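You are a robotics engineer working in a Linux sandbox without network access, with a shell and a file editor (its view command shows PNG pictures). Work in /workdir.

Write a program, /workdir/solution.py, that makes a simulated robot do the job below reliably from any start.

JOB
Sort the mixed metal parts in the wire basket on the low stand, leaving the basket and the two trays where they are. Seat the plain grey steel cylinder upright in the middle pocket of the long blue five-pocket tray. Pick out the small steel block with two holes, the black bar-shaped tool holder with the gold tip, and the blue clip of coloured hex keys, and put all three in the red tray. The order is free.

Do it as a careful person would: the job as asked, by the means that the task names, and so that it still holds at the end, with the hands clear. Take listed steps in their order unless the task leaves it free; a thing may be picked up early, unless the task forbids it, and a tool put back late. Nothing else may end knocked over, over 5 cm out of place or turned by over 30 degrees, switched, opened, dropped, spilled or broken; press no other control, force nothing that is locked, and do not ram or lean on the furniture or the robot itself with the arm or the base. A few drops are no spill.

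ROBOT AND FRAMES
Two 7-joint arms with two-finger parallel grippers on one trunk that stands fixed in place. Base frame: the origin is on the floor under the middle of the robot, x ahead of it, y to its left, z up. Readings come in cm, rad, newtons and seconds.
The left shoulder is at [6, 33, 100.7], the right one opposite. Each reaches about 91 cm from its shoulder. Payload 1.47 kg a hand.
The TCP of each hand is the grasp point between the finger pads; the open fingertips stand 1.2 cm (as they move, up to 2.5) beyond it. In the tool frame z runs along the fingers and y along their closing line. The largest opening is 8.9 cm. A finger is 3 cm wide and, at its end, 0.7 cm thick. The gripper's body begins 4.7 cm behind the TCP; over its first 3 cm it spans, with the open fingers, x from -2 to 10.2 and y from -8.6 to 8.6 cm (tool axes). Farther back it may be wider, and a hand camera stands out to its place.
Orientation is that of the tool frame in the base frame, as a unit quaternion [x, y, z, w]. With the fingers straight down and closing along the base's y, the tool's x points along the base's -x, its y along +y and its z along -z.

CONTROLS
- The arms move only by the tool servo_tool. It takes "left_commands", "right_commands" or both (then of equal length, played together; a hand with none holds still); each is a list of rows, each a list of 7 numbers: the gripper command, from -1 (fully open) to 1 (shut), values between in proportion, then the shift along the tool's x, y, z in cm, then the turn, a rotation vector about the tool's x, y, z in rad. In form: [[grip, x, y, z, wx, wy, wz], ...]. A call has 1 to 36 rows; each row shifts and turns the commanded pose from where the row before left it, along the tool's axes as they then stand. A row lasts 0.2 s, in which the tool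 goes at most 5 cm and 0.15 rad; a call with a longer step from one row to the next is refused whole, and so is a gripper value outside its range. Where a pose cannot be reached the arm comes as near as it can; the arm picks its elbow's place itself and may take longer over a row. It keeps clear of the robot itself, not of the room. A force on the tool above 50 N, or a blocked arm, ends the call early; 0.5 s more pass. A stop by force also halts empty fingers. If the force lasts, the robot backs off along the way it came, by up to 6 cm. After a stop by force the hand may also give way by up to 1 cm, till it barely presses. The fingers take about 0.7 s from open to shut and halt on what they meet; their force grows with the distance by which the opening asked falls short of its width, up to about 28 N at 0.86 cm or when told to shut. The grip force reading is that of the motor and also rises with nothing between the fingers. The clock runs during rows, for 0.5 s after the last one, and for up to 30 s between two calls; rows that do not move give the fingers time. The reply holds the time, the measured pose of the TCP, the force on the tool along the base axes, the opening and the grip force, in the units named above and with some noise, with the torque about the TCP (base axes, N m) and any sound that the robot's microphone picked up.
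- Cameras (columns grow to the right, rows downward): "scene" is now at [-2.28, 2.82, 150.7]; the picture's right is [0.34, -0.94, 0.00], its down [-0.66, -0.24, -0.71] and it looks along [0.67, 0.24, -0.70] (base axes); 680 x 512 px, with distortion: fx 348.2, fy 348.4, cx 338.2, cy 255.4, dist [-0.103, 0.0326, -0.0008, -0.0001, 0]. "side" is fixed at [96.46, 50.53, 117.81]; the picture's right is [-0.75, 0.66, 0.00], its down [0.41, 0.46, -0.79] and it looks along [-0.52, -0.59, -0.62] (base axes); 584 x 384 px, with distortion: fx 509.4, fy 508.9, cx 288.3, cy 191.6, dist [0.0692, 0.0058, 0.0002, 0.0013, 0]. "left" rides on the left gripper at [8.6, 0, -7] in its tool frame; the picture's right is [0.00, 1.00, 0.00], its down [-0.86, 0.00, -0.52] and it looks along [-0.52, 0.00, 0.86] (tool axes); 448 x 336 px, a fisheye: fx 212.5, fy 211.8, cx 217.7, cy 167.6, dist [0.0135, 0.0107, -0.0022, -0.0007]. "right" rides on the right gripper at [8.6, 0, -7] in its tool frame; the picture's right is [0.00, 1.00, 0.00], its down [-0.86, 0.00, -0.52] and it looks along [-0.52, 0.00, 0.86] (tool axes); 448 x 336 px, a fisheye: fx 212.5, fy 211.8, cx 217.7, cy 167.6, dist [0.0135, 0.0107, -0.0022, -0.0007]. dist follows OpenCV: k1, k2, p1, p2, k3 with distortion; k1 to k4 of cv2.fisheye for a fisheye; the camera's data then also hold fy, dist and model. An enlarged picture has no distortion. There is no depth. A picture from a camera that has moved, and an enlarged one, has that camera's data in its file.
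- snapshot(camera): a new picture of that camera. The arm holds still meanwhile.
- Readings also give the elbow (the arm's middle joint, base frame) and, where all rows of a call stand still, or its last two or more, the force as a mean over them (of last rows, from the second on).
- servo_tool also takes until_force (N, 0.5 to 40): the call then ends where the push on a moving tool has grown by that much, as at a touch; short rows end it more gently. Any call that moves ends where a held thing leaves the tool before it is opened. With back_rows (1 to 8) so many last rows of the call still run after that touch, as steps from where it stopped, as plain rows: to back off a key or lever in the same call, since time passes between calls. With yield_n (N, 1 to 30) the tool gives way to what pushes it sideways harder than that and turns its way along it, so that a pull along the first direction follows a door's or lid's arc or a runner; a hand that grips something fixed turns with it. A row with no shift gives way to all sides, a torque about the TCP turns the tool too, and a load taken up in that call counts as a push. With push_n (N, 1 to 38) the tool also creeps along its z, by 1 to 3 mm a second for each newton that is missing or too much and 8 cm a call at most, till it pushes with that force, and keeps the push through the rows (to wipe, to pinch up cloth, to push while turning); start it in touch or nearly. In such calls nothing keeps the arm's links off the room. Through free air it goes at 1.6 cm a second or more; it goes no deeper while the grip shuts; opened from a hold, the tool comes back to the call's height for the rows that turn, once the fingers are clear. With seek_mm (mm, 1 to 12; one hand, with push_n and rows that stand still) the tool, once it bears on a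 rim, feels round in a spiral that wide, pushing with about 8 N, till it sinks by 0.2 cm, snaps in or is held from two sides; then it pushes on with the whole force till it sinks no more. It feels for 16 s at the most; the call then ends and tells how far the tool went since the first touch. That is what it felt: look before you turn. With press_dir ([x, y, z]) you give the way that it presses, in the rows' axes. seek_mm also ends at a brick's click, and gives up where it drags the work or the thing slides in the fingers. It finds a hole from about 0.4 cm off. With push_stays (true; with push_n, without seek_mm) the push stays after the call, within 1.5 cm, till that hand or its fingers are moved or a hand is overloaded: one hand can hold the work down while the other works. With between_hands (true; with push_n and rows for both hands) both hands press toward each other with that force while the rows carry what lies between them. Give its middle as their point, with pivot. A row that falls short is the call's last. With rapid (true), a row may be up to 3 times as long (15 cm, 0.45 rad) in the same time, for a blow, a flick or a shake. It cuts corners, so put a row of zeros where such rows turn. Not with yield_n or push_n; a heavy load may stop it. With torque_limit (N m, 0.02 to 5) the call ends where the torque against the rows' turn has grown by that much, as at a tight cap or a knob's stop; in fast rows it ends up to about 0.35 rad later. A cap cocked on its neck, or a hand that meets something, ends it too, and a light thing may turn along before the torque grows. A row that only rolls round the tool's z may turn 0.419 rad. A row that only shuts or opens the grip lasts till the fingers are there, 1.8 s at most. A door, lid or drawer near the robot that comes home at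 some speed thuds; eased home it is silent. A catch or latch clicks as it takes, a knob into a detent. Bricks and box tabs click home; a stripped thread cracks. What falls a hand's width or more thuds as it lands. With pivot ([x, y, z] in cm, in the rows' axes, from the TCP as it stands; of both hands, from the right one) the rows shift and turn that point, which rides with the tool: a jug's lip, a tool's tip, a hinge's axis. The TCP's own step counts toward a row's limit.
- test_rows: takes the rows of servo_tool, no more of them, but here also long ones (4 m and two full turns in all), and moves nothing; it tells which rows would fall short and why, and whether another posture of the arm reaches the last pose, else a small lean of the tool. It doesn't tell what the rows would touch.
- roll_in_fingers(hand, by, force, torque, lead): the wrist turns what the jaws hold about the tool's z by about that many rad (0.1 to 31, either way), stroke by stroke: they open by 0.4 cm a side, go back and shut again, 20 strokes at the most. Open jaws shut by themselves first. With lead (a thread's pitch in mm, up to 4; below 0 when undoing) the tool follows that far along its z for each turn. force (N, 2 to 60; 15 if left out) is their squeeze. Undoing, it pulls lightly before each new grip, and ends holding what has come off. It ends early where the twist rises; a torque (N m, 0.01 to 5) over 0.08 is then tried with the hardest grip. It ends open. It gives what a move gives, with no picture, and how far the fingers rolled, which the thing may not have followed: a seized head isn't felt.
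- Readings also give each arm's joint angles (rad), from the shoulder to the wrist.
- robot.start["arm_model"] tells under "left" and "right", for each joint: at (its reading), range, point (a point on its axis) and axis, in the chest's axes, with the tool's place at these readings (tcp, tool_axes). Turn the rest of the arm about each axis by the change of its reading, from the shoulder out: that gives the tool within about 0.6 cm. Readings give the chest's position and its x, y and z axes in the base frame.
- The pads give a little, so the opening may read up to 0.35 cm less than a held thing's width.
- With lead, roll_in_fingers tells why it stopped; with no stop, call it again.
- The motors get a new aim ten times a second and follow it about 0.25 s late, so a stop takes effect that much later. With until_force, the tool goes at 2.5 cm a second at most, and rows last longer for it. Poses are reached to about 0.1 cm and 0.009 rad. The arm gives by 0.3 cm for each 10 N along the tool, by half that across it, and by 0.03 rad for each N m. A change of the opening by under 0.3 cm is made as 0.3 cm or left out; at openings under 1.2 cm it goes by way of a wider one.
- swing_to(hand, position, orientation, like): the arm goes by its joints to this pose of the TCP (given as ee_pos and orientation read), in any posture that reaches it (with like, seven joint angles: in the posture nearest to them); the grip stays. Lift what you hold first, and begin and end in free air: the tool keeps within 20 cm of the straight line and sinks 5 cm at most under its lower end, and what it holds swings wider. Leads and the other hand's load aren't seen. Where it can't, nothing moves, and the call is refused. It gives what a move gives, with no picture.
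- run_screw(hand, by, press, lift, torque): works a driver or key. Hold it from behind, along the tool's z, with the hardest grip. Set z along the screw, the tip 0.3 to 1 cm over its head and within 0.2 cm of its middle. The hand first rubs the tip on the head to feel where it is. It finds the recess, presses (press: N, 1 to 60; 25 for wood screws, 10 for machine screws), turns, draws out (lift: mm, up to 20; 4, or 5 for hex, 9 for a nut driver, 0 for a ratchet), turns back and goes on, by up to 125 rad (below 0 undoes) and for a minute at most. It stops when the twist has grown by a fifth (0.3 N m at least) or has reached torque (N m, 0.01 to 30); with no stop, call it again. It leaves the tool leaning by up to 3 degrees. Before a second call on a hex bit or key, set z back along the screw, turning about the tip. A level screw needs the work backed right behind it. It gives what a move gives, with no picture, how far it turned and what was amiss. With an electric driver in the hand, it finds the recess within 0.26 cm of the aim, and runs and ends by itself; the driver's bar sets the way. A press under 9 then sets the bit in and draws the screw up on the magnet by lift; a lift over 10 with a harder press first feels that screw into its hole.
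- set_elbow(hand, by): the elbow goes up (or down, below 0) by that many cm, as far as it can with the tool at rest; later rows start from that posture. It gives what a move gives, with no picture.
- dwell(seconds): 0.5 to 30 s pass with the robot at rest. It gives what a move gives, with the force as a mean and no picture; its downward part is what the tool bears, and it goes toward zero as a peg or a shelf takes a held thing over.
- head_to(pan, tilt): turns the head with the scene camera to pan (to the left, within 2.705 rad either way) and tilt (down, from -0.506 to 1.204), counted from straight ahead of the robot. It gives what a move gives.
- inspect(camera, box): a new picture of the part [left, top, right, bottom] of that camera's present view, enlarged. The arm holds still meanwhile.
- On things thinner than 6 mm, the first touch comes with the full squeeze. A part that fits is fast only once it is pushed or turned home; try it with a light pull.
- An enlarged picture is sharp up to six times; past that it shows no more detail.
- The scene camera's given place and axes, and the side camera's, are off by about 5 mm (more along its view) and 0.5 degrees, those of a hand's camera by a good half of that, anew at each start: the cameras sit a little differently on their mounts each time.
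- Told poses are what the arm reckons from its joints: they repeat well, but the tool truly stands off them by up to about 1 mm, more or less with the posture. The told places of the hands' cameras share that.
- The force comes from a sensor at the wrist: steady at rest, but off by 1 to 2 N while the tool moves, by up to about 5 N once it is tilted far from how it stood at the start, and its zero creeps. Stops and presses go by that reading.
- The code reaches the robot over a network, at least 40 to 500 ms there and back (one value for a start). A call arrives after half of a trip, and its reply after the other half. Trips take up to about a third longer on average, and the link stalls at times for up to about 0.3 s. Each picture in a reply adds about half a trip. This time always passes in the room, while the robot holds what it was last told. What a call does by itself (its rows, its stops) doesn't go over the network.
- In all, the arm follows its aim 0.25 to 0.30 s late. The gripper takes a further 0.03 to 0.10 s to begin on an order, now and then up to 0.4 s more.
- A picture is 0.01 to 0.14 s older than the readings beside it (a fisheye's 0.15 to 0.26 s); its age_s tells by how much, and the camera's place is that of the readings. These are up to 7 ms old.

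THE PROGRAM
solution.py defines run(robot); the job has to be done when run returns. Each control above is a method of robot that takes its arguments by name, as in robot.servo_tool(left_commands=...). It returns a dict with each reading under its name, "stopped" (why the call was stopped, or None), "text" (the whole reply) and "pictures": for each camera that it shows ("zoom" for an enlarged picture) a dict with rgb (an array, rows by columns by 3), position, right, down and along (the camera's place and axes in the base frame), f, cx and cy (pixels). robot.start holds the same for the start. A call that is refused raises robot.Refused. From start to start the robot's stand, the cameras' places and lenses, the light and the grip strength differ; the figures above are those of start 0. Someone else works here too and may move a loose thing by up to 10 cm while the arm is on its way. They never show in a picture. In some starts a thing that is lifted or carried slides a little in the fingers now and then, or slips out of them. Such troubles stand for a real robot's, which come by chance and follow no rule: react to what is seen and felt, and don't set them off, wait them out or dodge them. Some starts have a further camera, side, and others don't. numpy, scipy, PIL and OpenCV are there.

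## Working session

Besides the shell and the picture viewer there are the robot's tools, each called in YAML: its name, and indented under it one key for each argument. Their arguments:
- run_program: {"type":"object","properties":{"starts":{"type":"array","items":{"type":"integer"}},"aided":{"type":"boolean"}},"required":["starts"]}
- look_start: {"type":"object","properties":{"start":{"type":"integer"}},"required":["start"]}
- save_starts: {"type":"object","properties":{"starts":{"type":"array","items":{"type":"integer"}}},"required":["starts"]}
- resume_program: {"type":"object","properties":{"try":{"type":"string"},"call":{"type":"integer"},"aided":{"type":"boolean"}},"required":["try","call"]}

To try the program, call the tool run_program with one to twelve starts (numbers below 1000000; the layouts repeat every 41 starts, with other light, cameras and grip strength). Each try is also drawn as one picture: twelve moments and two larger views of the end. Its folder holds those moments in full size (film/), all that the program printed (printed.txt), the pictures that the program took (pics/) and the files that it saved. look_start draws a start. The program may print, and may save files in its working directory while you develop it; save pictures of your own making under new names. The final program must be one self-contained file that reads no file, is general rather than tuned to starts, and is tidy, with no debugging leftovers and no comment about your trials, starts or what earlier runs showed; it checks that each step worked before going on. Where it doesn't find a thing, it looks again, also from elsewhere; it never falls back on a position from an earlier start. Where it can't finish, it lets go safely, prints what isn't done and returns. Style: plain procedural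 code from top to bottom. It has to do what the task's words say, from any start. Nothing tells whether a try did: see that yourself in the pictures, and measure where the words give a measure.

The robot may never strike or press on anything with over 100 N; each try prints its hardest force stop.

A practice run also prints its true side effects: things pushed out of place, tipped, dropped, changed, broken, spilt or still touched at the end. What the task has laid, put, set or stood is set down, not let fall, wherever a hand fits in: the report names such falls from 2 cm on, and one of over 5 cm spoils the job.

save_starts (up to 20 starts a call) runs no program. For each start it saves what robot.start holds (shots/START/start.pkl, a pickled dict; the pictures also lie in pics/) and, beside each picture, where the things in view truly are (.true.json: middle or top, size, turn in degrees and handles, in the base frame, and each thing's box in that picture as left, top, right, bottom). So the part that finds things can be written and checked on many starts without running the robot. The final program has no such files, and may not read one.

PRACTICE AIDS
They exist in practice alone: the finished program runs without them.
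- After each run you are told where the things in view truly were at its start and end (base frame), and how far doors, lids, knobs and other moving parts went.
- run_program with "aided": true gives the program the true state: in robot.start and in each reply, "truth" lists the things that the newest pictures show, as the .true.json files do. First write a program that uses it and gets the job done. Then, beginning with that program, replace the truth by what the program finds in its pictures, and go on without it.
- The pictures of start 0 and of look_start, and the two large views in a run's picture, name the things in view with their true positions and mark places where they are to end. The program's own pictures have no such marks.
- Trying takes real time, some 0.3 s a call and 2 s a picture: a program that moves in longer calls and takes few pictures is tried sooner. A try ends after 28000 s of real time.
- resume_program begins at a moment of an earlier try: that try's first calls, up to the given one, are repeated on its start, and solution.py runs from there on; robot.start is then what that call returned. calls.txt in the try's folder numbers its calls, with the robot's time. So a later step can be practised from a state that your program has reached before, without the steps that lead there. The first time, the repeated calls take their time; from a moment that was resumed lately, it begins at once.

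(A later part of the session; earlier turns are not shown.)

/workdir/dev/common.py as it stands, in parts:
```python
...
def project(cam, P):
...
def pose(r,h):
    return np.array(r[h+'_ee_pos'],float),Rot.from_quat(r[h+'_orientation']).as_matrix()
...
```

```bash
cd /workdir; cat src/g_task.py
```

```text
# ---------------------------------------------------------------- the steps of the job


def take(job, name, hand, grasp):
    """Look once more from above the part, go down, shut the fingers on it and lift it a little."""
    use_hand(job, hand)
    opening = grasp.opening + grasp.play
    set_opening(job, hand, opening)
    on_part = np.linalg.inv(job.poses[name]) @ grasp.tool
    travel(job, hand, raised(grasp.tool, HOVER))
    confirm(job, hand, name)
    tool = job.poses[name] @ on_part
    if not move(job, hand, [raised(tool, HOVER), tool], TOUCH, step=0.5):
        raise Trouble(f"the hand met something on its way down to the {WORDS[name]}")
    width = set_opening(job, hand, 0.0)
    if abs(width - grasp.width) > 0.35:
        set_opening(job, hand, opening)
        raise Trouble(f"the fingers did not close on the {WORDS[name]} as they should")
    job.load = SimpleNamespace(name=name, hand=hand, held=grasp.held, width=grasp.width, tool=tool, cost=0.0)
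    rise(job, hand, 1.0)


def release(job, play):
    hand, width = job.load.hand, job.load.width
    job.load = None
    set_opening(job, hand, width + play)
    rise(job, hand)


def aim_at(job, places, limit):
    """The best of the places for the load as it now sits in the fingers."""
    load = job.load
    load.tool = job.aim[load.hand]
    pairs = best_pairs(job, load.name, load.hand, [load], places)
    if not pairs or pairs[0].cost > limit:
        raise Trouble(f"the {WORDS[load.name]} has shifted too far in the fingers")
    return pairs[0]


def put_in_tray(job, plan):
    name, hand = job.load.name, job.load.hand
    travel(job, hand, raised(plan.tool, HOVER + 0.4))
    look_at_load(job, "red")
    plan = aim_at(job, tray_places(job, name), plan.cost - plan.grasp.cost + 2.5)
    tool, way = plan.tool, [raised(plan.tool, HOVER + 0.4)]
    if name == "holder":
        # The gap is narrow: come down clear of the clip, then lean on the clip's side to miss the block.
        aside = tray_frame(job)[:3, 1] * TRAY_SIDE["keys"]
        wide, tool = shift(*(-0.35 * aside)) @ tool, shift(*(0.1 * aside)) @ tool
        way = [raised(wide, HOVER + 0.4), raised(wide, 1.15), raised(tool, 1.05)]
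    if not move(job, hand, way, TOUCH, step=0.5) or lower(job, hand, tool, 0.0 if plan.drop else 0.5) > 0.6:
        raise Trouble(f"the {WORDS[name]} met something on its way into the tray")
    release(job, RELEASE)


def put_in_pocket(job, plan):
    """Line the cylinder up with the pocket in one picture and lower it; if it lands on a wall, try again."""
    hand = job.load.hand
    travel(job, hand, raised(plan.tool, 2.4))
    for aside in [(0, 0), (0, 0), (0.18, 0), (-0.18, 0), (0, 0.18), (0, -0.18)]:
        look_at_load(job, "blue")
        tool = shift(*(job.poses["blue"][:3, :2] @ aside)) @ aim_at(job, final_places(job, "cylinder"), 3.0).tool
        if move(job, hand, [raised(tool, 1.8)], TOUCH, step=0.3) and lower(job, hand, tool, 0.5) < 0.5:
            release(job, 1.6)
            return
        rise(job, hand, 0.8)
    raise Trouble("the cylinder does not go into the pocket")


def put_on_floor(job, plan, places):
    hand = job.load.hand
    travel(job, hand, raised(plan.tool, 2.4))
    look_at_load(job)
    tool = aim_at(job, places, np.inf).tool
    travel(job, hand, raised(tool, 2.0))
    lower(job, hand, tool, 1.0)
    release(job, RELEASE)


def move_part(job, name):
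    """Take a part one move nearer to where it belongs."""
    job.tries[name] += 1
    plan, stops = plan_part(job, name, 0.7 * job.tries[name] ** 2)
    note(job, name, plan, stops)
    take(job, name, plan.hand, plan.grasp)
    if stops is not None:
        put_on_floor(job, plan, stops)
    elif name == "cylinder":
        put_in_pocket(job, plan)
    else:
        put_in_tray(job, plan)


def slide_part(job, name):
    job.slides[name] += 1
    plan = plan_slide(job, name)
    if not plan:
        return
    hand = plan.hand
    use_hand(job, hand)
    set_opening(job, hand, plan.wide)
    on_tray = np.linalg.inv(job.poses["red"]) @ [plan.start, plan.end]
    travel(job, hand, raised(plan.start, HOVER + 0.4))
    confirm(job, hand, "red")
    start, end = job.poses["red"] @ on_tray
    if not move(job, hand, [raised(start, HOVER + 0.4), start], TOUCH, step=0.4):
        raise Trouble(f"the hand met something beside the {WORDS[name]}")
    move(job, hand, [end], BUMP, step=0.2, opening=max(plan.narrow - 0.3, 0))
    if plan.narrow:
        set_opening(job, hand, plan.narrow + 0.8)
    else:
        move(job, hand, [nudged(end, 0.2 * difference(end, start))])
    rise(job, hand)


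def recover(job):
    """After a trouble: set down whatever is still held, and lift the hand clear."""
    hand, load = job.hand, job.load
    if load and abs(job.now[hand + "_width"] - load.width) > 0.5:
        job.load = None
    try:
        if job.load:
            places = floor_places(job, load.name)
            put_on_floor(job, aim_at(job, places, np.inf), places)
        else:
            rise(job, hand)
    except Trouble as trouble:
        print("Trouble:", trouble)
        load, job.load = job.load, None
        if load and job.now[hand + "_width"] > 1:
            move(job, hand, [raised(job.aim[hand], job.basket[2, 3] + 2.5 - job.aim[hand][2, 3])], TOUCH, step=0.3)
            set_opening(job, hand, job.now[hand + "_width"] + RELEASE)
        move(job, hand, [raised(job.aim[hand], HOVER)], step=1.0)


def tray_corners(job, name):
    return carried(np.linalg.inv(tray_frame(job)) @ job.poses[name], CORNERS * SIZE[name] / 2)


def is_placed(job, name):
    if name == "cylinder":
        off = job.poses[name][:3, 3] - pocket_pose(job)[:3, 3]
        return np.hypot(off[0], off[1]) < 0.5 and abs(off[2]) < 0.6 and abs(job.poses[name][2, 2]) > 0.99
    corners = tray_corners(job, name)
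    return np.all(np.abs(corners[:, :2]) < SIZE["red"][:2] / 2 + 0.1) and corners[:, 2].mean() < SIZE["red"][2]


def next_step(job):
    """The step to do next and the part that it is for, or None when nothing more can be done."""
    waiting = [name for name in PARTS if not is_placed(job, name)]
    for name, side in TRAY_SIDE.items():
        gap = SIZE["red"][1] / 2 - WALL - np.sort(side * tray_corners(job, name)[:, 1])[4]
        if name not in waiting and "holder" in waiting and gap > 0.3 and job.slides[name] < 2:
            return slide_part, name
    waiting = [name for name in waiting if job.tries[name] < 8]
    return (move_part, min(waiting, key=lambda name: job.tries[name] // 4)) if waiting else None


def run(robot):
    job = SimpleNamespace(robot=robot, now=robot.start, hand="right", load=None, basket=None, poses={},
                          aim={hand: tool_pose(robot.start, hand) for hand in SHOULDER},
                          opening=dict.fromkeys(SHOULDER, FULL_OPENING), calibrated=set(),
                          tries=dict.fromkeys(PARTS, 0), slides=dict.fromkeys(PARTS, 0))
    try:
        ready_arms(job)
        find_basket(job)
        for _ in range(40):
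            survey(job)
            step = next_step(job)
            if not step:
                break
            try:
                step[0](job, step[1])
            except Trouble as trouble:
                print("Trouble:", trouble, job.now["stopped"], job.now["time"])
                recover(job)
        travel(job, job.hand, parked(job.hand))
        print("Not done:", [name for name in PARTS if not is_placed(job, name)])
    finally:
        finish(job)
```

```bash
cd /workdir; head -c 9000 runs/012_start3/printed.txt; echo ......; ls runs/012_start3 runs/012_start3/film; head -60 runs/012_start3/calls.txt
```

```text
t=33.5 survey red (u-10.8 v0.5 z2.0 az-135 t0) blue (u-0.9 v0.5 z0.8 az-135 t0) in tray {}
t=33.5 keys left relay cost 0.33 pick (u7.2 v6.0 z3.3 az-45 t0) place (u8.6 v4.3 z3.3 az15 t0) drop 0.0
    J [0.08, 1.407, 0.553, 0.941, -0.695, 0.955, -0.15]
    in hand keys [ 0.27 -0.04  1.76] planned [ 0.25 -0.    1.87] tilt 0 F [-0.1, -0.4, -1.8] J [0.131, 1.339, 0.398, 1.086, -0.543, 0.82, 0.887]
t=88.3 survey red (u-10.8 v0.5 z2.0 az-135 t0) blue (u-0.9 v0.5 z0.8 az-135 t0) in tray {}
t=88.3 keys right final cost -0.47 pick (u9.5 v3.1 z3.7 az15 t35) place (u-10.6 v1.2 z4.0 az45 t35) drop 0.0
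    J [0.787, 1.285, -0.288, 1.311, -0.562, 0.012, 1.08]
Trouble: the hex key clip has slipped from the fingers stopped in row 2 (right hand): the held thing left the tool; the commanded pose is now the measured one 114.1
   moved keys (u8.9 v4.8 z5.0 az-165 t0) -> (u9.0 v4.9 z1.4 az-167 t0) tilt 0
t=125.3 survey red (u-10.8 v0.5 z2.0 az-135 t0) blue (u-0.9 v0.5 z0.8 az-135 t0) in tray {}
t=125.3 keys right final cost -0.47 pick (u9.9 v3.3 z3.7 az13 t35) place (u-10.6 v1.2 z4.0 az45 t35) drop 0.0
    J [0.817, 1.293, -0.312, 1.3, -0.541, 0.044, 1.115]
Trouble: the right hand was stopped on its way stopped in row 10 (right hand): the arm was blocked; the commanded pose is now the measured one 151.7
    in hand keys [ 0.08 -0.04  3.22] planned [0.19 0.   2.95] tilt 1 F [0.3, -0.3, -1.3] J [0.852, 1.318, -0.367, 1.377, -0.407, -0.073, 1.005]
t=180.1 survey red (u-10.8 v0.5 z2.0 az-135 t0) blue (u-0.9 v0.5 z0.8 az-135 t0) in tray {}
t=180.1 keys right final cost -0.47 pick (u9.5 v1.4 z3.7 az15 t35) place (u-10.6 v1.2 z4.0 az45 t35) drop 0.0
    J [0.85, 1.255, -0.354, 1.426, -0.424, -0.061, 0.995]
Trouble: the right hand was stopped on its way stopped in row 10 (right hand): the arm was blocked (forearm on something outside); the commanded pose is now the measured one 206.9
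    in hand keys [ 0.22 -0.12  2.99] planned [0.19 0.   2.95] tilt 0 F [0.2, -0.5, -1.5] J [0.862, 1.325, -0.372, 1.381, -0.316, -0.079, 0.929]
t=235.6 survey red (u-10.8 v0.5 z2.0 az-135 t0) blue (u-0.9 v0.5 z0.8 az-135 t0) in tray {}
t=235.6 block right final cost 0.26 pick (u7.0 v-7.0 z3.2 az45 t19) place (u-10.8 v-3.5 z3.5 az45 t19) drop 0.0
    J [0.278, 1.077, 0.216, 1.665, -0.494, 0.119, 0.049]
    in hand block [-1.69 -0.06  1.81] planned [-1.7   0.    1.86] tilt 0 F [0.1, -0.2, -1.9] J [0.023, 1.372, 0.419, 1.056, -0.41, 0.503, -0.391]
Trouble: the steel block met something on its way into the tray stopped in row 5 (right hand): the arm was blocked; the commanded pose is now the measured one 265.1
    in hand block [-1.74 -0.08  1.82] planned [-1.69 -0.06  1.81] tilt 0 F [0.0, 0.0, -1.7] J [0.269, 1.187, 0.236, 1.51, -0.454, 0.171, -0.028]
t=292.9 survey red (u-10.8 v0.5 z2.0 az-135 t0) blue (u-0.9 v0.5 z0.8 az-135 t0) in tray {}
t=292.9 block right final cost 0.08 pick (u5.4 v-6.5 z3.2 az45 t23) place (u-11.8 v-5.1 z3.5 az45 t23) drop 0.0
    J [0.271, 1.094, 0.202, 1.676, -0.368, 0.017, -0.079]
Trouble: the right hand was stopped on its way stopped in row 8 (right hand): the arm was blocked (forearm on something outside); the commanded pose is now the measured one 317.6
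    in hand block [-0.41 -0.02  2.37] planned [-0.36 -0.    2.39] tilt 1 F [-0.1, -0.2, -1.8] J [0.279, 1.176, 0.211, 1.569, -0.354, 0.049, -0.11]
t=344.4 survey red (u-10.8 v0.5 z2.0 az-135 t0) blue (u-0.9 v0.5 z0.8 az-135 t0) in tray {}
t=344.4 block right final cost 0.08 pick (u5.4 v-5.1 z3.2 az45 t23) place (u-11.8 v-5.1 z3.5 az45 t23) drop 0.0
    J [0.29, 1.117, 0.202, 1.62, -0.311, 0.045, -0.136]
Trouble: the right hand was stopped on its way stopped in row 8 (right hand): the arm was blocked; the commanded pose is now the measured one 369.2
    in hand block [-0.33 -0.12  2.39] planned [-0.36 -0.    2.39] tilt 0 F [0.1, 0.0, -1.8] J [0.302, 1.173, 0.192, 1.58, -0.3, 0.028, -0.147]
t=396.5 survey red (u-10.8 v0.5 z2.0 az-135 t0) blue (u-0.9 v0.5 z0.8 az-135 t0) in tray {}
t=396.5 block right final cost 0.08 pick (u5.4 v-5.1 z3.2 az45 t23) place (u-11.8 v-5.1 z3.5 az45 t23) drop 0.0
    J [0.295, 1.117, 0.201, 1.62, -0.26, 0.044, -0.18]
Trouble: the right hand was stopped on its way stopped in row 8 (right hand): the arm was blocked; the commanded pose is now the measured one 421.1
    in hand block [-0.29 -0.07  2.45] planned [-0.36 -0.    2.39] tilt 0 F [-0.1, 0.1, -1.7] J [0.305, 1.169, 0.192, 1.585, -0.253, 0.026, -0.187]
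t=448.4 survey red (u-10.8 v0.5 z2.0 az-135 t0) blue (u-0.9 v0.5 z0.8 az-135 t0) in tray {}
t=448.4 holder right final cost -0.61 pick (u16.0 v-1.6 z3.3 az45 t19) place (u-9.6 v-1.9 z3.5 az45 t19) drop 0.0
    J [0.56, 1.14, 0.12, 1.489, -0.246, 0.201, 0.044]
    in hand holder [-0.11 -0.01  2.34] planned [-0.16 -0.    2.3 ] tilt 0 F [0.0, 0.0, -3.1] J [0.131, 1.386, 0.307, 0.974, -0.22, 0.531, -0.461]
t=502.5 survey red (u-10.8 v0.5 z2.0 az-135 t0) blue (u-0.9 v0.5 z0.8 az-135 t0) in tray {'holder': [-1.9, 1.3, 1.2]}
t=502.5 cylinder left final cost 0.50 pick (u16.9 v8.0 z5.1 az-45 t15) place (u-0.9 v0.5 z5.5 az-45 t15) drop 0.0
    J [0.187, 0.934, 0.084, 1.787, 0.319, 0.213, -0.86]
Trouble: the left hand was stopped on its way stopped in row 2 (left hand): the force on the tool changed by as much as was asked; the commanded pose now lies on the row's line, as far along as the tool got 526.8
Trouble: the steel cylinder has slipped from the fingers
   moved cylinder (u17.1 v7.6 z6.7 az135 t-0) -> (u16.8 v9.3 z3.0 az135 t0) tilt 0
t=541.7 survey red (u-11.1 v0.3 z2.0 az-135 t0) blue (u-1.2 v0.3 z0.8 az-135 t0) in tray {'holder': [-1.9, 1.3, 1.2]}
t=541.7 cylinder left final cost 0.54 pick (u16.8 v9.3 z5.2 az45 t27) place (u-1.2 v0.3 z5.6 az25 t27) drop 0.0
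    J [0.902, 1.133, -0.597, 1.723, 0.246, 0.286, 1.197]
Trouble: the left hand was stopped on its way stopped in row 1 (left hand): the force on the tool changed by as much as was asked; the commanded pose now lies on the row's line, as far along as the tool got 559.6
Trouble: the left hand was stopped on its way
   moved cylinder (u16.6 v9.3 z5.4 az135 t-1) -> (u16.5 v9.3 z3.0 az135 t0) tilt 0
t=576.1 survey red (u-11.1 v0.1 z2.0 az-135 t0) blue (u-1.2 v0.1 z0.8 az-135 t0) in tray {'holder': [-1.9, 1.2, 1.2]}
t=576.1 cylinder left final cost 0.54 pick (u16.5 v9.3 z5.2 az45 t27) place (u-1.2 v0.1 z5.6 az25 t27) drop 0.0
    J [0.89, 1.134, -0.59, 1.71, 0.208, 0.293, 1.229]
    in hand cylinder [-1.11 -0.01  2.1 ] planned [-1.   -0.    1.97] tilt 1 F [0.3, 0.0, -7.1] J [0.813, 1.48, -0.506, 0.89, 0.11, 0.627, 1.157]
    in hand cylinder [-1.13  0.02  2.14] planned [-1.11 -0.01  2.1 ] tilt 1 F [0.4, -0.2, -7.1] J [0.808, 1.489, -0.506, 0.874, 0.108, 0.632, 1.159]
t=625.4 survey red (u-11.1 v0.0 z2.0 az-135 t0) blue (u-1.0 v0.1 z0.8 az-135 t0) in tray {'holder': [-1.8, 1.3, 1.2]}
t=625.4 keys right final cost 6.94 pick (u8.3 v2.2 z3.7 az15 t35) place (u-10.6 v1.9 z6.2 az45 t35) drop 0.0
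    J [0.644, 1.262, -0.152, 1.272, -1.073, 0.086, 1.431]
Trouble: the right hand was stopped on its way stopped in row 13 (right hand): the arm was blocked; the commanded pose is now the measured one 652.6
    in hand keys [-0.74 -0.12  2.4 ] planned [-0.79  0.    2.27] tilt 2 F [-0.1, -0.3, -1.7] J [0.653, 1.326, -0.161, 1.211, -1.072, 0.082, 1.445]
t=677.3 survey red (u-11.1 v0.0 z2.0 az-135 t0) blue (u-1.0 v0.1 z0.8 az-135 t0) in tray {'holder': [-1.8, 1.3, 1.2]}
t=677.3 keys right final cost 6.94 pick (u8.8 v2.2 z3.7 az15 t35) place (u-10.6 v1.9 z6.2 az45 t35) drop 0.0
    J [0.646, 1.255, -0.148, 1.276, -1.093, 0.082, 1.45]
Trouble: the right hand was stopped on its way stopped in row 12 (right hand): the arm was blocked; the commanded pose is now the measured one 697.2
    in hand keys [-0.65 -0.12  2.34] planned [-0.79  0.    2.27] tilt 0 F [-0.3, -0.5, -1.8] J [0.656, 1.321, -0.166, 1.218, -1.044, 0.073, 1.426]
t=722.2 survey red (u-11.1 v0.0 z2.0 az-135 t0) blue (u-1.0 v0.1 z0.8 az-135 t0) in tray {'holder': [-1.8, 1.3, 1.2]}
t=722.2 keys right final cost 6.94 pick (u8.8 v2.2 z3.7 az15 t35) place (u-10.6 v1.9 z6.2 az45 t35) drop 0.0
    J [0.651, 1.255, -0.15, 1.279, -1.065, 0.086, 1.421]
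Trouble: the right hand was stopped on its way stopped in row 13 (right hand): the arm was blocked (forearm on something outside); the commanded pose is now the measured one 741.9
    in hand keys [-0.86 -0.06  2.62] planned [-0.79  0.    2.27] tilt 1 F [-0.2, -0.5, -1.8] J [0.667, 1.323, -0.182, 1.225, -1.002, 0.063, 1.395]
t=766.6 survey red (u-11.1 v0.0 z2.0 az-135 t0) blue (u-1.0 v0.1 z0.8 az-135 t0) in tray {'holder': [-1.8, 1.3, 1.2]}
t=766.6 keys right final cost 6.94 pick (u8.9 v2.3 z3.7 az15 t35) place (u-10.6 v1.9 z6.2 az45 t35) drop 0.0
    J [0.688, 1.26, -0.202, 1.288, -1.004, 0.054, 1.41]
Trouble: the right hand was stopped on its way stopped in row 13 (right hand): the arm was blocked; the commanded pose is now the measured one 786.1
    in hand keys [-0.72 -0.08  2.29] planned [-0.79  0.    2.27] tilt 1 F [0.1, -0.4, -1.7] J [0.665,......
runs/012_start3:
calls.txt
film
film.png
log.pkl
pics
printed.txt
solution.py

runs/012_start3/film:
00_0s.png
01_31s.png
02_62s.png
03_103s.png
04_152s.png
05_219s.png
06_276s.png
07_391s.png
08_546s.png
09_710s.png
10_789s.png
11_891s.png
1 2.3 s servo_tool
2 4.3 s servo_tool
3 7.4 s servo_tool
4 11.5 s swing_to
5 13.7 s servo_tool
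6 17.6 s swing_to
7 18.9 s head_to
8 19.1 s snapshot
9 19.6 s inspect
10 21.1 s servo_tool
11 25.7 s servo_tool
12 26.0 s inspect
13 28.4 s servo_tool
14 29.8 s servo_tool
15 30.0 s snapshot
16 30.4 s inspect
17 30.8 s inspect
18 33.5 s servo_tool
19 33.8 s snapshot
20 34.2 s inspect
21 34.6 s inspect
22 41.9 s servo_tool
23 43.3 s servo_tool
24 48.3 s servo_tool
25 48.6 s inspect
26 50.5 s servo_tool
27 55.7 s servo_tool
28 58.5 s servo_tool
29 58.7 s inspect
30 61.9 s servo_tool
31 63.7 s servo_tool
32 64.9 s servo_tool
33 69.3 s servo_tool
34 69.6 s inspect
35 71.5 s servo_tool
36 73.3 s servo_tool
37 75.2 s servo_tool
38 76.9 s servo_tool
39 78.9 s servo_tool
40 83.1 s servo_tool
41 84.9 s servo_tool
42 85.2 s inspect
43 85.6 s inspect
44 88.3 s servo_tool
45 88.6 s inspect
46 89.0 s inspect
47 95.2 s servo_tool
48 97.0 s servo_tool
49 103.2 s servo_tool
50 105.8 s servo_tool
51 106.1 s inspect
52 109.2 s servo_tool
53 111.0 s servo_tool
54 112.2 s servo_tool
55 114.1 s servo_tool
56 116.1 s servo_tool
57 119.9 s servo_tool
58 121.9 s servo_tool
59 122.2 s inspect
60 122.5 s inspect
```

```bash
cd /workdir; head -c 9000 runs/012_start2/printed.txt; echo; echo =====; cat runs/012_start4/printed.txt
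```

```text
t=34.8 survey red (u-10.8 v0.5 z2.0 az-135 t0) blue (u-0.9 v0.4 z0.8 az-135 t0) in tray {}
t=34.8 keys left relay cost 0.39 pick (u7.3 v6.0 z3.5 az-45 t8) place (u8.5 v5.8 z3.5 az45 t8) drop 0.0
    J [-0.023, 1.386, 0.543, 1.012, -0.654, 0.771, -0.248]
    in hand keys [-0.07 -0.    2.19] planned [-0.04 -0.    2.07] tilt 0 F [-0.1, -0.2, -1.7] J [0.209, 1.363, 0.201, 0.976, -0.449, 0.784, 1.344]
t=87.4 survey red (u-10.8 v0.4 z2.0 az-135 t0) blue (u-0.9 v0.4 z0.8 az-136 t0) in tray {}
t=87.4 keys right final cost 1.29 pick (u8.5 v0.1 z3.7 az45 t35) place (u-10.3 v-2.9 z4.0 az45 t35) drop 0.0
    J [0.443, 1.349, 0.199, 1.227, -0.045, -0.01, -0.312]
    in hand keys [ 3.56 -0.07  5.18] planned [ 3.47 -0.    5.25] tilt 0 F [0.2, 0.1, -1.5] J [0.073, 1.503, 0.454, 0.927, -0.15, 0.253, -0.654]
t=140.7 survey red (u-10.8 v0.4 z2.0 az-135 t0) blue (u-0.9 v0.4 z0.8 az-136 t0) in tray {'keys': [2.6, 0.2, 1.5]}
    J [0.084, 1.485, 0.45, 0.949, -0.159, 0.25, -0.625]
   moved keys (u-10.6 v3.0 z1.8 az-134 t0) -> (u-9.2 v3.3 z1.8 az-145 t0) tilt 0
t=166.3 survey red (u-10.8 v0.6 z2.0 az-135 t0) blue (u-0.9 v0.4 z0.8 az-136 t0) in tray {'keys': [2.7, 1.6, 1.5]}
    J [0.084, 1.494, 0.452, 0.953, -0.168, 0.241, -0.618]
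t=192.2 survey red (u-10.8 v0.6 z2.0 az-135 t0) blue (u-0.9 v0.5 z0.8 az-136 t0) in tray {'keys': [2.8, 1.8, 1.5]}
t=192.2 block left relay cost 0.54 pick (u7.0 v-8.2 z3.3 az45 t0) place (u7.0 v-4.7 z3.3 az45 t0) drop 0.0
    J [0.503, 1.182, -0.014, 1.243, 0.026, 0.714, 1.262]
    in hand block [ 0.26 -0.03  2.51] planned [0.2  0.   2.44] tilt 0 F [-0.2, 0.0, -1.9] J [0.454, 1.279, -0.017, 1.114, 0.031, 0.744, 1.211]
t=235.6 survey red (u-10.8 v0.6 z2.0 az-135 t0) blue (u-0.9 v0.5 z0.8 az-136 t0) in tray {'keys': [2.8, 1.8, 1.5]}
t=235.6 block right final cost 2.50 pick (u6.8 v-5.1 z3.3 az45 t27) place (u-11.8 v-5.0 z4.2 az45 t27) drop 0.6
    J [0.354, 1.222, 0.206, 1.431, -0.241, 0.061, -0.169]
Trouble: the right hand was stopped on its way stopped in row 10 (right hand): the arm was blocked; the commanded pose is now the measured one 267.7
    in hand block [-0.36 -0.02  2.25] planned [-0.54  0.    2.38] tilt 0 F [-0.1, -0.3, -1.5] J [0.333, 1.293, 0.218, 1.356, -0.237, 0.07, -0.204]
Trouble: the steel block has shifted too far in the fingers
   moved block (u5.5 v-4.5 z3.3 az45 t-0) -> (u5.5 v-4.3 z0.9 az45 t0) tilt 0
t=291.0 survey red (u-10.8 v0.6 z2.0 az-135 t0) blue (u-0.9 v0.5 z0.8 az-136 t0) in tray {'keys': [2.8, 1.8, 1.5]}
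t=291.0 block right final cost 3.00 pick (u5.5 v-4.9 z3.3 az45 t27) place (u-11.8 v-5.0 z4.2 az45 t27) drop 0.6
    J [0.33, 1.236, 0.222, 1.401, -0.227, 0.077, -0.206]
Trouble: the right hand was stopped on its way stopped in row 9 (right hand): the arm was blocked (forearm on something outside); the commanded pose is now the measured one 315.0
    in hand block [-0.55  0.02  2.26] planned [-0.54  0.    2.38] tilt 0 F [-0.5, -0.3, -1.0] J [0.353, 1.332, 0.22, 1.265, -0.222, 0.119, -0.213]
t=340.9 survey red (u-10.8 v0.6 z2.0 az-135 t0) blue (u-0.9 v0.5 z0.8 az-136 t0) in tray {'keys': [2.8, 1.8, 1.5]}
t=340.9 block right final cost 3.00 pick (u5.5 v-3.6 z3.3 az45 t27) place (u-11.8 v-5.0 z4.2 az45 t27) drop 0.6
    J [0.344, 1.271, 0.227, 1.318, -0.208, 0.127, -0.22]
Trouble: the right hand was stopped on its way stopped in row 9 (right hand): the arm was blocked (forearm on something outside); the commanded pose is now the measured one 365.1
    in hand block [-0.62 -0.01  2.38] planned [-0.54  0.    2.38] tilt 0 F [-0.6, -0.3, -1.1] J [0.36, 1.335, 0.209, 1.265, -0.199, 0.113, -0.223]
t=390.4 survey red (u-10.8 v0.6 z2.0 az-135 t0) blue (u-0.9 v0.5 z0.8 az-136 t0) in tray {'keys': [2.8, 1.8, 1.5]}
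t=390.4 holder left relay cost 0.48 pick (u16.1 v-1.2 z3.4 az45 t0) place (u11.5 v-0.2 z3.4 az45 t0) drop 0.0
    J [0.604, 1.037, -0.293, 1.597, 0.483, 0.579, 0.824]
    in hand holder [ 0.46 -0.1   2.53] planned [0.2  0.   2.36] tilt 0 F [0.2, 0.2, -3.9] J [0.581, 1.218, -0.305, 1.293, 0.466, 0.698, 0.892]
t=440.7 survey red (u-10.8 v0.6 z2.0 az-135 t0) blue (u-0.9 v0.5 z0.8 az-136 t0) in tray {'keys': [2.8, 1.8, 1.5]}
t=440.7 holder right final cost 3.33 pick (u11.4 v-4.4 z3.3 az45 t31) place (u-11.9 v-5.2 z4.3 az45 t27) drop 0.0
    J [0.463, 1.216, 0.15, 1.477, -0.229, -0.066, -0.072]
Trouble: the right hand was stopped on its way stopped in row 10 (right hand): the arm was blocked (forearm on something outside); the commanded pose is now the measured one 478.3
    in hand holder [ 2.42 -0.03  4.03] planned [2.42 0.   4.13] tilt 0 F [-0.4, -0.7, -3.3] J [0.431, 1.293, 0.168, 1.401, -0.229, -0.066, -0.119]
t=506.6 survey red (u-10.8 v0.6 z2.0 az-135 t0) blue (u-0.9 v0.5 z0.8 az-136 t0) in tray {'keys': [2.8, 1.8, 1.5]}
t=506.6 holder right final cost 3.83 pick (u9.8 v-4.2 z3.3 az45 t31) place (u-11.9 v-5.2 z4.3 az45 t27) drop 0.0
    J [0.422, 1.229, 0.173, 1.461, -0.234, -0.063, -0.108]
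Trouble: the right hand was stopped on its way stopped in row 10 (right hand): the arm was blocked (forearm on something outside); the commanded pose is now the measured one 534.5
    in hand holder [ 2.38 -0.    4.2 ] planned [2.42 0.   4.13] tilt 0 F [-0.5, -0.7, -3.2] J [0.433, 1.286, 0.168, 1.412, -0.222, -0.072, -0.124]
t=563.1 survey red (u-10.8 v0.6 z2.0 az-135 t0) blue (u-0.9 v0.5 z0.8 az-136 t0) in tray {'keys': [2.8, 1.8, 1.5]}
t=563.1 holder right final cost 3.83 pick (u9.9 v-4.1 z3.3 az45 t31) place (u-11.9 v-5.2 z4.3 az45 t27) drop 0.0
    J [0.426, 1.229, 0.173, 1.456, -0.23, -0.054, -0.108]
Trouble: the right hand was stopped on its way stopped in row 10 (right hand): the arm was blocked; the commanded pose is now the measured one 590.9
    in hand holder [ 2.31 -0.04  4.21] planned [ 2.42 -0.    4.13] tilt 0 F [-0.3, -0.4, -3.1] J [0.436, 1.286, 0.166, 1.41, -0.22, -0.066, -0.12]
t=619.6 survey red (u-10.8 v0.6 z2.0 az-135 t0) blue (u-0.9 v0.5 z0.8 az-136 t0) in tray {'keys': [2.8, 1.8, 1.5]}
t=619.6 cylinder left final cost 0.55 pick (u17.0 v8.1 z5.2 az45 t27) place (u-0.9 v0.5 z5.6 az15 t27) drop 0.0
    J [0.873, 1.199, -0.649, 1.639, 0.419, 0.332, 1.021]
    in hand cylinder [-1.01 -0.02  1.99] planned [-1.   -0.    1.97] tilt 0 F [0.2, 0.3, -7.7] J [0.74, 1.487, -0.518, 0.916, 0.244, 0.494, 0.822]
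t=667.8 survey red (u-10.8 v0.6 z2.0 az-135 t0) blue (u-0.9 v0.5 z0.8 az-136 t0) in tray {'keys': [2.8, 1.8, 1.5]}
t=667.8 block right final cost 3.00 pick (u5.3 v-3.7 z3.3 az45 t27) place (u-11.8 v-5.0 z4.2 az45 t27) drop 0.6
    J [0.349, 1.267, 0.216, 1.325, -0.208, 0.126, -0.218]
Trouble: the right hand was stopped on its way stopped in row 10 (right hand): the arm was blocked (forearm on something outside); the commanded pose is now the measured one 701.5
    in hand block [-0.36  0.01  2.43] planned [-0.54  0.    2.38] tilt 1 F [0.0, -0.4, -0.9] J [0.342, 1.292, 0.213, 1.361, -0.201, 0.059, -0.232]
t=729.2 survey red (u-10.8 v0.6 z2.0 az-135 t0) blue (u-0.9 v0.5 z0.8 az-136 t0) in tray {'keys': [2.8, 1.8, 1.5]}
t=729.2 block right final cost 3.00 pick (u5.5 v-5.1 z3.3 az45 t27) place (u-11.8 v-5.0 z4.2 az45 t27) drop 0.6
    J [0.342, 1.229, 0.208, 1.405, -0.201, 0.086, -0.216]
Trouble: the right hand was stopped on its way stopped in row 10 (right hand): the arm was blocked (forearm on something outside); the commanded pose is now the measured one 754.5
    in hand block [-0.43 -0.05  2.34] planned [-0.54  0.    2.38] tilt 0 F [-0.1, -0.4, -1.0] J [0.353, 1.29, 0.201, 1.36, -0.194, 0.063, -0.229]
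t=781.8 survey red (u-10.8 v0.6 z2.0 az-135 t0) blue (u-0.9 v0.5 z0.8 az-136 t0) in tray {'keys': [2.8, 1.8, 1.5]}
t=781.8 block right final cost 3.00 pick (u5.4 v-5.1 z3.3 az45 t27) place (u-11.8 v-5.0 z4.2 az45 t27) drop 0.6
    J [0.335, 1.229, 0.216, 1.41, -0.185, 0.079, -0.239]
Trouble: the right hand was stopped on its way stopped in row 10 (right hand): the arm was blocked; the commanded pose is now the measured one 807.0
    in hand block [-0.52 -0.05  2.41] planned [-0.54  0.    2.38] tilt 0 F [-0.1, -0.5, -1.2] J [0.346, 1.288, 0.211, 1.361, -0.182, 0.063, -0.246]
t=835.0 survey red (u-10.8 v0.6 z2.0 az-135 t0) blue (u-0.9 v0.5 z0.8 az-136 t0) in tray {'keys': [2.8, 1.8, 1.5]}
t=835.0 block right final cost 3.00 pick (u5.3 v-5.1 z3.3 az45 t27) place (u-11.8 v-5.0 z4.2 az45 t27) drop 0.6
    J [0.346, 1.227, 0.206, 1.408, -0.18, 0.08, -0.237]
Trouble: the right hand was stopped on its way stopped in row 10 (right hand): the arm was blocked (forearm on something outside); the commanded pose is now the measured one 860.3
    in hand block [-0.5  -0.04  2.45] planned [-0.54  0.    2.38] tilt 0 F [0.3, -0.8, -1.3] J [0.356, 1.288, 0.197, 1.358, -0.173, 0.063, -0.239]
t=887.6 survey red (u-10.8 v0.6 z2.0 az-135 t0) blue (u-0.9 v0.6 z0.8 az-136 t0) in tray {'keys': [2.8, 1.8, 1.5]}
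t=887.6 holder right final cost 3.83 pick (u9.9 v-4.1 z3.3 az45 t31) place (u-11.9 v-5.2 z4.3 az45 t27) drop 0.0
    J [0.424, 1.229, 0.182, 1.459, -0.178, -0.058, -0.169]
Trouble: the right hand was stopped on its wa
=====
t=31.6 survey red (u-10.8 v0.5 z2.0 az-135 t0) blue (u-0.9 v0.4 z0.8 az-135 t0) in tray {}
t=31.6 keys left relay cost 0.28 pick (u6.9 v6.0 z3.3 az-45 t0) place (u7.0 v5.8 z3.3 az-135 t0) drop 0.0
    J [-0.054, 1.253, 0.548, 1.283, -0.757, 0.812, -0.07]
    in hand keys [-0.24  0.03  2.  ] planned [-0.15 -0.    1.87] tilt 0 F [-0.1, 0.1, -1.8] J [-0.15, 1.381, 0.728, 1.236, -1.002, 0.888, -1.555]
t=90.4 survey red (u-10.8 v0.5 z2.0 az-135 t0) blue (u-0.9 v0.4 z0.8 az-135 t0) in tray {}
t=90.4 keys right final cost -0.68 pick (u7.0 v5.2 z3.7 az46 t27) place (u-10.6 v2.0 z4.0 az45 t27) drop 0.0
    J [0.538, 1.318, 0.134, 1.18, -0.058, 0.192, -0.213]
    in hand keys [-0.14 -0.01  2.8 ] planned [-0.11 -0.    2.53] tilt 0 F [1.2, 0.6, -2.1] J [0.209, 1.393, 0.286, 1.016, -0.087, 0.342, -0.511]
t=142.2 survey red (u-10.9 v0.5 z2.0 az-135 t0) blue (u-0.9 v0.4 z0.8 az-135 t0) in tray {'keys': [2.5, 0.2, 1.5]}
    J [0.26, 1.408, 0.239, 0.955, -0.079, 0.436, -0.468]
   moved keys (u-10.7 v2.9 z1.8 az45 t0) -> (u-8.5 v3.2 z1.8 az45 t0) tilt 0
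t=169.3 survey red (u-10.9 v0.6 z2.0 az-135 t0) blue (u-0.9 v0.5 z0.8 az-135 t0) in tray {'keys': [2.5, 2.4, 1.5]}
t=169.3 block right final cost 0.01 pick (u7.1 v-7.8 z3.0 az45 t8) place (u-11.9 v-4.2 z3.3 az45 t8) drop 0.0
    J [0.527, 1.033, 0.084, 1.623, -0.113, 0.354, -0.12]
    in hand block [-0.4  -0.02  2.28] planned [-0.49  0.    2.08] tilt 1 F [0.8, 0.1, -2.0] J [0.264, 1.325, 0.14, 0.991, -0.103, 0.709, -0.424]
t=213.3 survey red (u-10.9 v0.6 z2.0 az-135 t0) blue (u-0.9 v0.5 z0.8 az-135 t0) in tray {'keys': [2.5, 2.4, 1.5], 'block': [-5.0, -0.9, 1.0]}
    J [0.316, 1.262, 0.105, 1.121, -0.065, 0.635, -0.393]
   moved block (u-11.8 v-4.4 z1.3 az45 t0) -> (u-13.8 v-4.4 z1.3 az45 t0) tilt 0
t=241.9 survey red (u-10.9 v0.6 z2.0 az-135 t0) blue (u-0.9 v0.5 z0.8 az-135 t0) in tray {'keys': [2.5, 2.4, 1.5], 'block': [-5.0, -2.9, 1.0]}
t=241.9 holder right final cost 2.21 pick (u16.0 v-4.8 z3.2 az45 t15) place (u-11.4 v-4.5 z5.1 az45 t5) drop 0.0
    J [0.756, 1.054, 0.005, 1.632, 0.005, 0.195, -0.033]
    in hand holder [ 3.11 -0.    3.37] planned [ 3.11 -0.    3.09] tilt 13 F [0.6, -0.4, -3.4] J [0.318, 1.281, 0.063, 1.0, -0.037, 0.782, -0.428]
   moved holder (u-11.3 v-1.3 z2.6 az45 t-10) -> (u-11.2 v-1.5 z1.5 az45 t0) tilt 0
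t=295.4 survey red (u-10.8 v0.6 z2.0 az-135 t0) blue (u-0.9 v0.5 z0.8 az-135 t0) in tray {'keys': [2.5, 2.4, 1.5], 'block': [-5.0, -2.9, 1.0], 'holder': [-2.1, -0.4, 1.2]}
t=295.4 cylinder left final cost 0.33 pick (u17.0 v8.0 z4.8 az-90 t0) place (u-0.9 v0.5 z5.2 az-90 t-0) drop 0.0
    J [0.237, 0.902, -0.017, 1.777, 0.023, 0.463, -1.368]
    in hand cylinder [ 0.   -0.05  1.82] planned [0.   0.   1.76] tilt 0 F [0.1, 0.2, -7.3] J [0.464, 1.377, -0.019, 0.864, 0.019, 0.902, -1.127]
t=348.0 survey red (u-10.8 v0.5 z2.0 az-135 t0) blue (u-0.9 v0.4 z0.8 az-135 t0) in tray {'keys': [2.7, 2.4, 1.5], 'block': [-4.9, -2.8, 1.0], 'holder': [-2.0, -0.5, 1.2]}
Not done: []
```

```bash
cd /workdir; grep -n -E " (151\.7|206\.9|265\.1|317\.6) " runs/012_start3/calls.txt; grep -n -E " (267\.7|315\.0|478\.3) " runs/012_start2/calls.txt; ls runs/012_start2/film; cat dev/common.py dev/exp.py; cat dev/offline.py
```

```text
71:71 151.7 s servo_tool
93:93 206.9 s servo_tool
118:118 265.1 s servo_tool
140:140 317.6 s servo_tool
129:129 267.7 s servo_tool
149:149 315.0 s servo_tool
216:216 478.3 s servo_tool
00_0s.png
01_35s.png
02_75s.png
03_121s.png
04_173s.png
05_243s.png
06_353s.png
07_504s.png
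08_712s.png
09_838s.png
10_989s.png
11_1135s.png
import numpy as np, cv2, pickle
from scipy.spatial.transform import Rotation as Rot
def project(cam, P):
    P=np.asarray(P,float); d=P-cam['position']
    x=d@cam['right']; y=d@cam['down']; z=d@cam['along']
    k=cam.get('dist'); m=cam.get('model')
    if m=='fisheye':
        r=np.hypot(x,y)+1e-12; t=np.arctan2(r,z); t2=t*t
        s=t*(1+t2*(k[0]+t2*(k[1]+t2*(k[2]+t2*k[3]))))/r
        a,b=x*s,y*s
    else:
        a,b=x/z,y/z
        if k is not None:
            r2=a*a+b*b; g=1+r2*(k[0]+r2*(k[1]+r2*k[4]))
            a,b=a*g+2*k[2]*a*b+k[3]*(r2+2*a*a), b*g+k[2]*(r2+2*b*b)+2*k[3]*a*b
    return np.stack([cam['cx']+cam['f']*a, cam['cy']+cam.get('fy',cam['f'])*b],-1)
def ray(cam, px):
    px=np.asarray(px,float)
    a=(px[...,0]-cam['cx'])/cam['f']; b=(px[...,1]-cam['cy'])/cam.get('fy',cam['f'])
    k=cam.get('dist'); m=cam.get('model')
    if m=='fisheye':
        rd=np.hypot(a,b)+1e-12; t=rd.copy()
        for _ in range(8):
            t2=t*t; t=rd/(1+t2*(k[0]+t2*(k[1]+t2*(k[2]+t2*k[3]))))
        x,y,z=a/rd*np.sin(t),b/rd*np.sin(t),np.cos(t)
    else:
        x,y=a.copy(),b.copy()
        if k is not None:
            for _ in range(10):
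                r2=x*x+y*y; g=1+r2*(k[0]+r2*(k[1]+r2*k[4]))
                x,y=(a-2*k[2]*x*y-k[3]*(r2+2*x*x))/g,(b-k[2]*(r2+2*y*y)-2*k[3]*x*y)/g
        z=np.ones_like(x)
    d=x[...,None]*cam['right']+y[...,None]*cam['down']+z[...,None]*cam['along']
    return d/np.linalg.norm(d,axis=-1,keepdims=True)
def onplane(cam,px,z):
    d=ray(cam,px); t=(z-cam['position'][2])/d[...,2]
    return cam['position']+d*t[...,None]
def tool_R(az,tilt,roll=0.0):
    """fingers lean toward heading az by tilt; camera on the far side; roll about vertical-ish tool z"""
    h=np.array([np.cos(az),np.sin(az),0]); up=np.array([0,0,1.])
    z=h*np.sin(tilt)-up*np.cos(tilt); x=h*np.cos(tilt)+up*np.sin(tilt)
    R=np.stack([x,np.cross(z,x),z],1)
    return R@Rot.from_rotvec([0,0,roll]).as_matrix()
def pose(r,h):
    return np.array(r[h+'_ee_pos'],float),Rot.from_quat(r[h+'_orientation']).as_matrix()
def rows_to(p0,R0,p1,R1,grip,step=3.0,turn=0.12):
    rv=Rot.from_matrix(R0.T@R1).as_rotvec()
    n=int(max(1,np.ceil(np.linalg.norm(p1-p0)/step),np.ceil(np.linalg.norm(rv)/turn)))
    rows=[];R=R0
    for i in range(n):
        rows.append([grip,*(R.T@(p1-p0)/n),*(rv/n)]); R=R@Rot.from_rotvec(rv/n).as_matrix()
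    return [[float(x) for x in r] for r in rows]
def brief(r,h):
    return f"t={r['time']} {h} p={r[h+'_ee_pos']} q={r[h+'_orientation']} F={r[h+'_force']} w={r[h+'_width']} gf={r[h+'_gripper_force']} j={r[h+'_joint angles']} stop={r['stopped']}"
U=np.array([-1,1,0])/2**.5;V=np.array([1,1,0])/2**.5
def G(w): return float(np.clip(1-2*w/8.9,-1,1))
class X:
    def __init__(s,robot):
        s.robot=robot; s.r=robot.start
        t=s.things(robot.start); s.C=np.array(t['bright parts basket']['centre'])*[1,1,0]
        s.C=min([np.array(c+(0,)) for c in((66.96,3.07),(74.03,-4.0),(74.03,3.07),(70.495,-0.465))],key=lambda c:np.linalg.norm(c-s.C))
    def things(s,r):
        T=r['truth']; T=T['things'] if isinstance(T,dict) else T
        return {t['name']:t for t in T}
    def W(s,u,v,z): return s.C+U*u+V*v+[0,0,z]
    def go(s,h,p,R,grip=-1,step=3,still=0,quiet=False,**kw):
        p0,R0=pose(s.r,h); rows=rows_to(p0,R0,np.array(p,float),R,grip,step)+[[grip,0,0,0,0,0,0]]*still
        for i in range(0,len(rows),36):
            s.r=r=s.robot.servo_tool(**{h+'_commands':rows[i:i+36]},**kw)
            if r['stopped']: break
        p1,R1=pose(r,h)
        if not quiet or r['stopped']: print('err',(p1-p).round(2),np.degrees(Rot.from_matrix(R1@R.T).as_rotvec()).round(1),'uvz',round((p1-s.C)@U,2),round((p1-s.C)@V,2),p1[2],'F',r[h+'_force'],'w',r[h+'_width'],r[h+'_gripper_force'],(r['stopped'] or '')[:60])
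    def truth(s,h,*names):
        z=s.robot.snapshot(camera=h)
        for n,t in s.things(z).items():
            if any(m in n for m in names):
                c=np.array(t.get('centre',t.get('top'))); print('   ',n,round((c-s.C)@U,2),round((c-s.C)@V,2),c[2],t['yaw'],t.get('tilt'))
        return z
    def park(s):
        for h in('left','right'):
            p,R=pose(s.r,h); s.go(h,[p[0],p[1],92],R,quiet=True)
        s.go('left',[42,30,92],pose(s.r,'left')[1],quiet=True)
        s.go('right',[42,-25,92],pose(s.r,'right')[1],quiet=True)
    def swing(s,h,p,R,**kw):
        s.r=s.robot.swing_to(hand=h,position=[float(x) for x in p],orientation=list(Rot.from_matrix(R).as_quat()),**kw); print(h,s.r[h+'_joint angles'])
import time,sys
import numpy as np
src=''.join(open(f'src/{n}.py').read() for n in ('a_head','b_geom','d_plan'))
exec(src)
U=np.array([-1,1,0])/2**.5;V=np.array([1,1,0])/2**.5
ST={'A':(66.96,3.07),'B':(74.03,-4.0),'C':(74.03,3.07),'D':(70.495,-.465)}
def mk(s):
    B=shift(*ST[s],53.8)@turn(z=np.radians(135))   # x=u, y=-v
    B=shift(*ST[s],53.8)@turn(z=np.radians(-45))   # x=-u, y=+v
    def P(u,v,n,alongv): return B@shift(-u,v,SIZE[n][2]/2)@turn(z=np.pi/2*alongv)
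    return SimpleNamespace(basket=B,poses=dict(keys=P(7.04,5.97,'keys',0),blue=P(-.93,.41,'blue',1),red=P(-10.8,.5,'red',1),block=P(6.97,-8.03,'block',1),cylinder=P(16.97,8,'cylinder',0),holder=P(15.98,-1.0,'holder',1)))
def uv(job,T):
    d=T[:3,3]-job.basket[:3,3]; return f'({d@U:.1f},{d@V:.1f},{d[2]:.1f}) az{np.degrees(heading(T)):.0f} tilt{np.degrees(np.arcsin(T[2,0])):.0f}'
def show(job,name,pair,final):
    g=pair.grasp
    print(' ',name,pair.hand,'final' if final else 'relay',f'cost {pair.cost:.2f}/{g.cost:.2f} open {g.opening+getattr(g,'play',0):.1f} pick',uv(job,g.tool),f'reach {spare_reach(pair.hand,g.tool)[0]:.1f} held',g.held[:3,3].round(1),'place',uv(job,pair.tool),f'reach {spare_reach(pair.hand,pair.tool)[0]:.1f}','tray',(np.linalg.inv(tray_frame(job))@pair.pose)[:3,3].round(2),pair.drop)
if __name__=='__main__':
  for s in sys.argv[1]:
    job=mk(s); print(s)
    for name in PARTS:
        for k in range(3):
            t=time.time(); pair,stops=plan_part(job,name,0.7); final=stops is None; show(job,name,pair,final); print('     time',round(time.time()-t,1))
            job.poses[name]=raised(pair.pose,-pair.drop); print('      room',hand_gaps(job,pair.hand,[pair.tool],pair.grasp.width+.5,surroundings(job,without=[name],room=0)[1:]))
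            if final: break
        if name in TRAY_SIDE:
            t=time.time(); q=plan_slide(job,name); print('   squeeze',q and (q.hand,round(q.cost,2),uv(job,q.start),round(q.wide,1),uv(job,q.end)),round(time.time()-t,1))
            F=tray_frame(job); L=np.linalg.inv(F)@job.poses[name]; L[1,3]=TRAY_SIDE[name]*(4.2-SIZE[name][1]/2); job.poses[name]=F@L
```

View /workdir/runs/012_start3/film/04_152s.png

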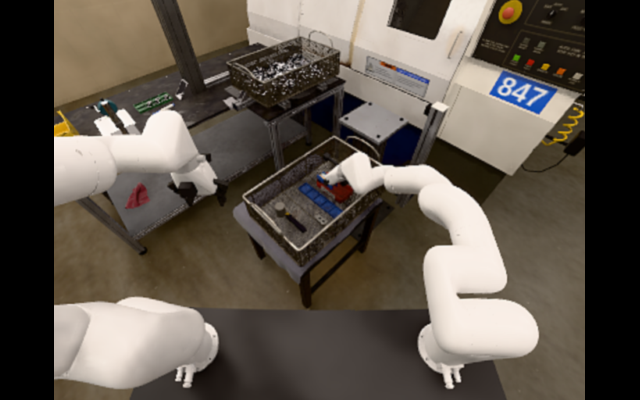

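```bash
cd /workdir; cat dev/e6.py; cat tmp/b.py 2>/dev/null | head -50; cat > dev/e7.py <<'EOF'
def run(robot):
    r=robot.start
    print({k:v for k,v in r.items() if k not in('pictures','truth','arm_model','text')})
    print(r['text'])
    C=np.array([70.495,-.465,53.8]) 
    p,R=pose(r,'right'); print('uvz',(p-C)@U,(p-C)@V,p[2]-53.8)
    b=C+U*-17+V*-23.7+[0,0,23.5]
    for cam in ('scene','side'):
        try:
            s=robot.snapshot(camera=cam)['pictures'][cam]
            px=project(s,b); print(cam,px)
            h=45 if cam=='scene' else 70
            robot.inspect(camera=cam,box=[int(px[0]-h*1.33),int(px[1]-h),int(px[0]+h*1.33),int(px[1]+h)])
        except Exception as e: print(cam,e)
    pickle.dump(dict(r,pictures=None),open('r.pkl','wb'))
EOF
cat dev/common.py dev/e7.py > solution.py
```

```text
def run(robot):
    x=X(robot); x.park(); robot.head_to(pan=-0.1,tilt=0.9); log=[]
    az=np.radians(45)
    def zoom(cam,P,half):
        s=robot.snapshot(camera=cam); c=s['pictures'][cam]; p=project(c,P); H,W=c['rgb'].shape[:2]
        hx=half*(W/H if cam in('scene','side') else 1)
        l=int(np.clip(p[0]-hx,0,W-2*hx)); t=int(np.clip(p[1]-half,0,H-2*half))
        z=robot.inspect(camera=cam,box=[l,t,int(l+2*hx),int(t+2*half)]); log.append((cam,z['pictures']['zoom'],dict(x.r,pictures=None)))
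    B=x.W(-18,-23.6,78)
    x.swing('right',x.W(-8,-14,92),tool_R(az,0.1)); zoom('right',B,70)
    x.go('right',x.W(-18,-14,92),tool_R(az,0.1)); zoom('right',B,70)
    x.go('right',x.W(-8,-8,84),tool_R(az-0.7,0.0)); zoom('right',B,70)
    for a,t,v in((45,30,-3.3),(35,30,-3.3),(45,30,-6)):
        R=tool_R(np.radians(a),np.radians(t))
        x.go('right',x.W(-8,-5,72),R,G(2.5))
        x.go('right',x.W(-10.2,v,64),R,G(2.5),until_force=3)
        x.go('right',x.W(-10.2,v,57.5),R,G(2.5),until_force=3)
        print(x.r['right_joint angles'],x.r['right_elbow'])
        zoom('side',x.W(-10,-20,77),70); zoom('scene',x.W(-10,-20,77),60)
        x.go('right',x.W(-10.2,v,64),R,G(2.5))
    x.go('right',x.W(-5,-8,80),R,G(2.5))
    print('small moves')
    for d in (0.05,0.05,0.05,-0.1,-0.1,0.2,-0.2,0.2,-0.2,0.5,-0.5,0.5,-0.5):
        p0,R0=pose(x.r,'right'); x.r=robot.servo_tool(right_commands=[[G(2.5),0,d,0,0,0,0]]); p1,_=pose(x.r,'right'); print(d,(R0.T@(p1-p0)).round(3))
    pickle.dump((x.C,log),open('log.pkl','wb'))
exec(open('dev/common.py').read()); exec(open('dev/exp.py').read())
import sys; sys.path.insert(0,'dev'); from mont import mont
C,log=pickle.load(open('runs/009_start2/log.pkl','rb'))
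M=pickle.load(open('shots/2/start.pkl','rb'))['arm_model']['right']
def fk(q):
    pts=np.array(M['point'],float); ax=np.array(M['axis'],float); tcp=np.array(M['tcp'],float); TA=np.array(M['tool_axes'],float)
    for i in range(7):
        R=Rot.from_rotvec(ax[i]*(q[i]-M['at'][i])).as_matrix(); o=pts[i].copy()
        pts[i+1:]=(pts[i+1:]-o)@R.T+o; ax[i+1:]=ax[i+1:]@R.T; tcp=R@(tcp-o)+o; TA=TA@R.T
    return pts+[0,0,100.7],ax,tcp+[0,0,100.7],TA
ims=[]
for n,c,r in log[3:]:
    pts,ax,tcp,TA=fk(r['right_joint angles']); p,R=pose(r,'right'); z=R[:,2]
    W=pts[5]; x=W-(p-24.67*z); x/=np.linalg.norm(x); y=np.cross(z,x); f=ax[4]
    if n=='side': print('W uv',((W-C)@U).round(1),((W-C)@V).round(1),(W[2]-53.8).round(1),'y.u',(y@U).round(2),'j6axis.y',(ax[5]@y).round(2),'fore',f.round(2))
    im=c['rgb'][:,:,::-1].copy()
    S=[(p-20*z,3.8),(p-27*z,3.8),(W+1.0*y,3.9),(W-1.0*y,3.9),(W+5*y,3.7),(W-5*y,3.7),(W-f*13,4.0)]
    cols=[(0,0,255),(0,0,255),(0,255,0),(0,160,0),(255,0,0),(255,0,255),(0,255,255)]
    for (P,rad),col in zip(S,cols):
        q=project(c,P); rr=rad*c['f']/((P-c['position'])@c['along']); cv2.circle(im,(int(q[0]),int(q[1])),int(rr),col,1,cv2.LINE_AA)
    for u in(-14.1,-20.2):
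      for v in(-21.2,-26.3):
        for zz in (22,25.6):
            q=project(c,C+U*u+V*v+[0,0,53.8+zz]); cv2.circle(im,(int(q[0]),int(q[1])),2,(0,255,255),-1)
    ims.append(im)
mont(ims,'tmp/m.png',3)
```

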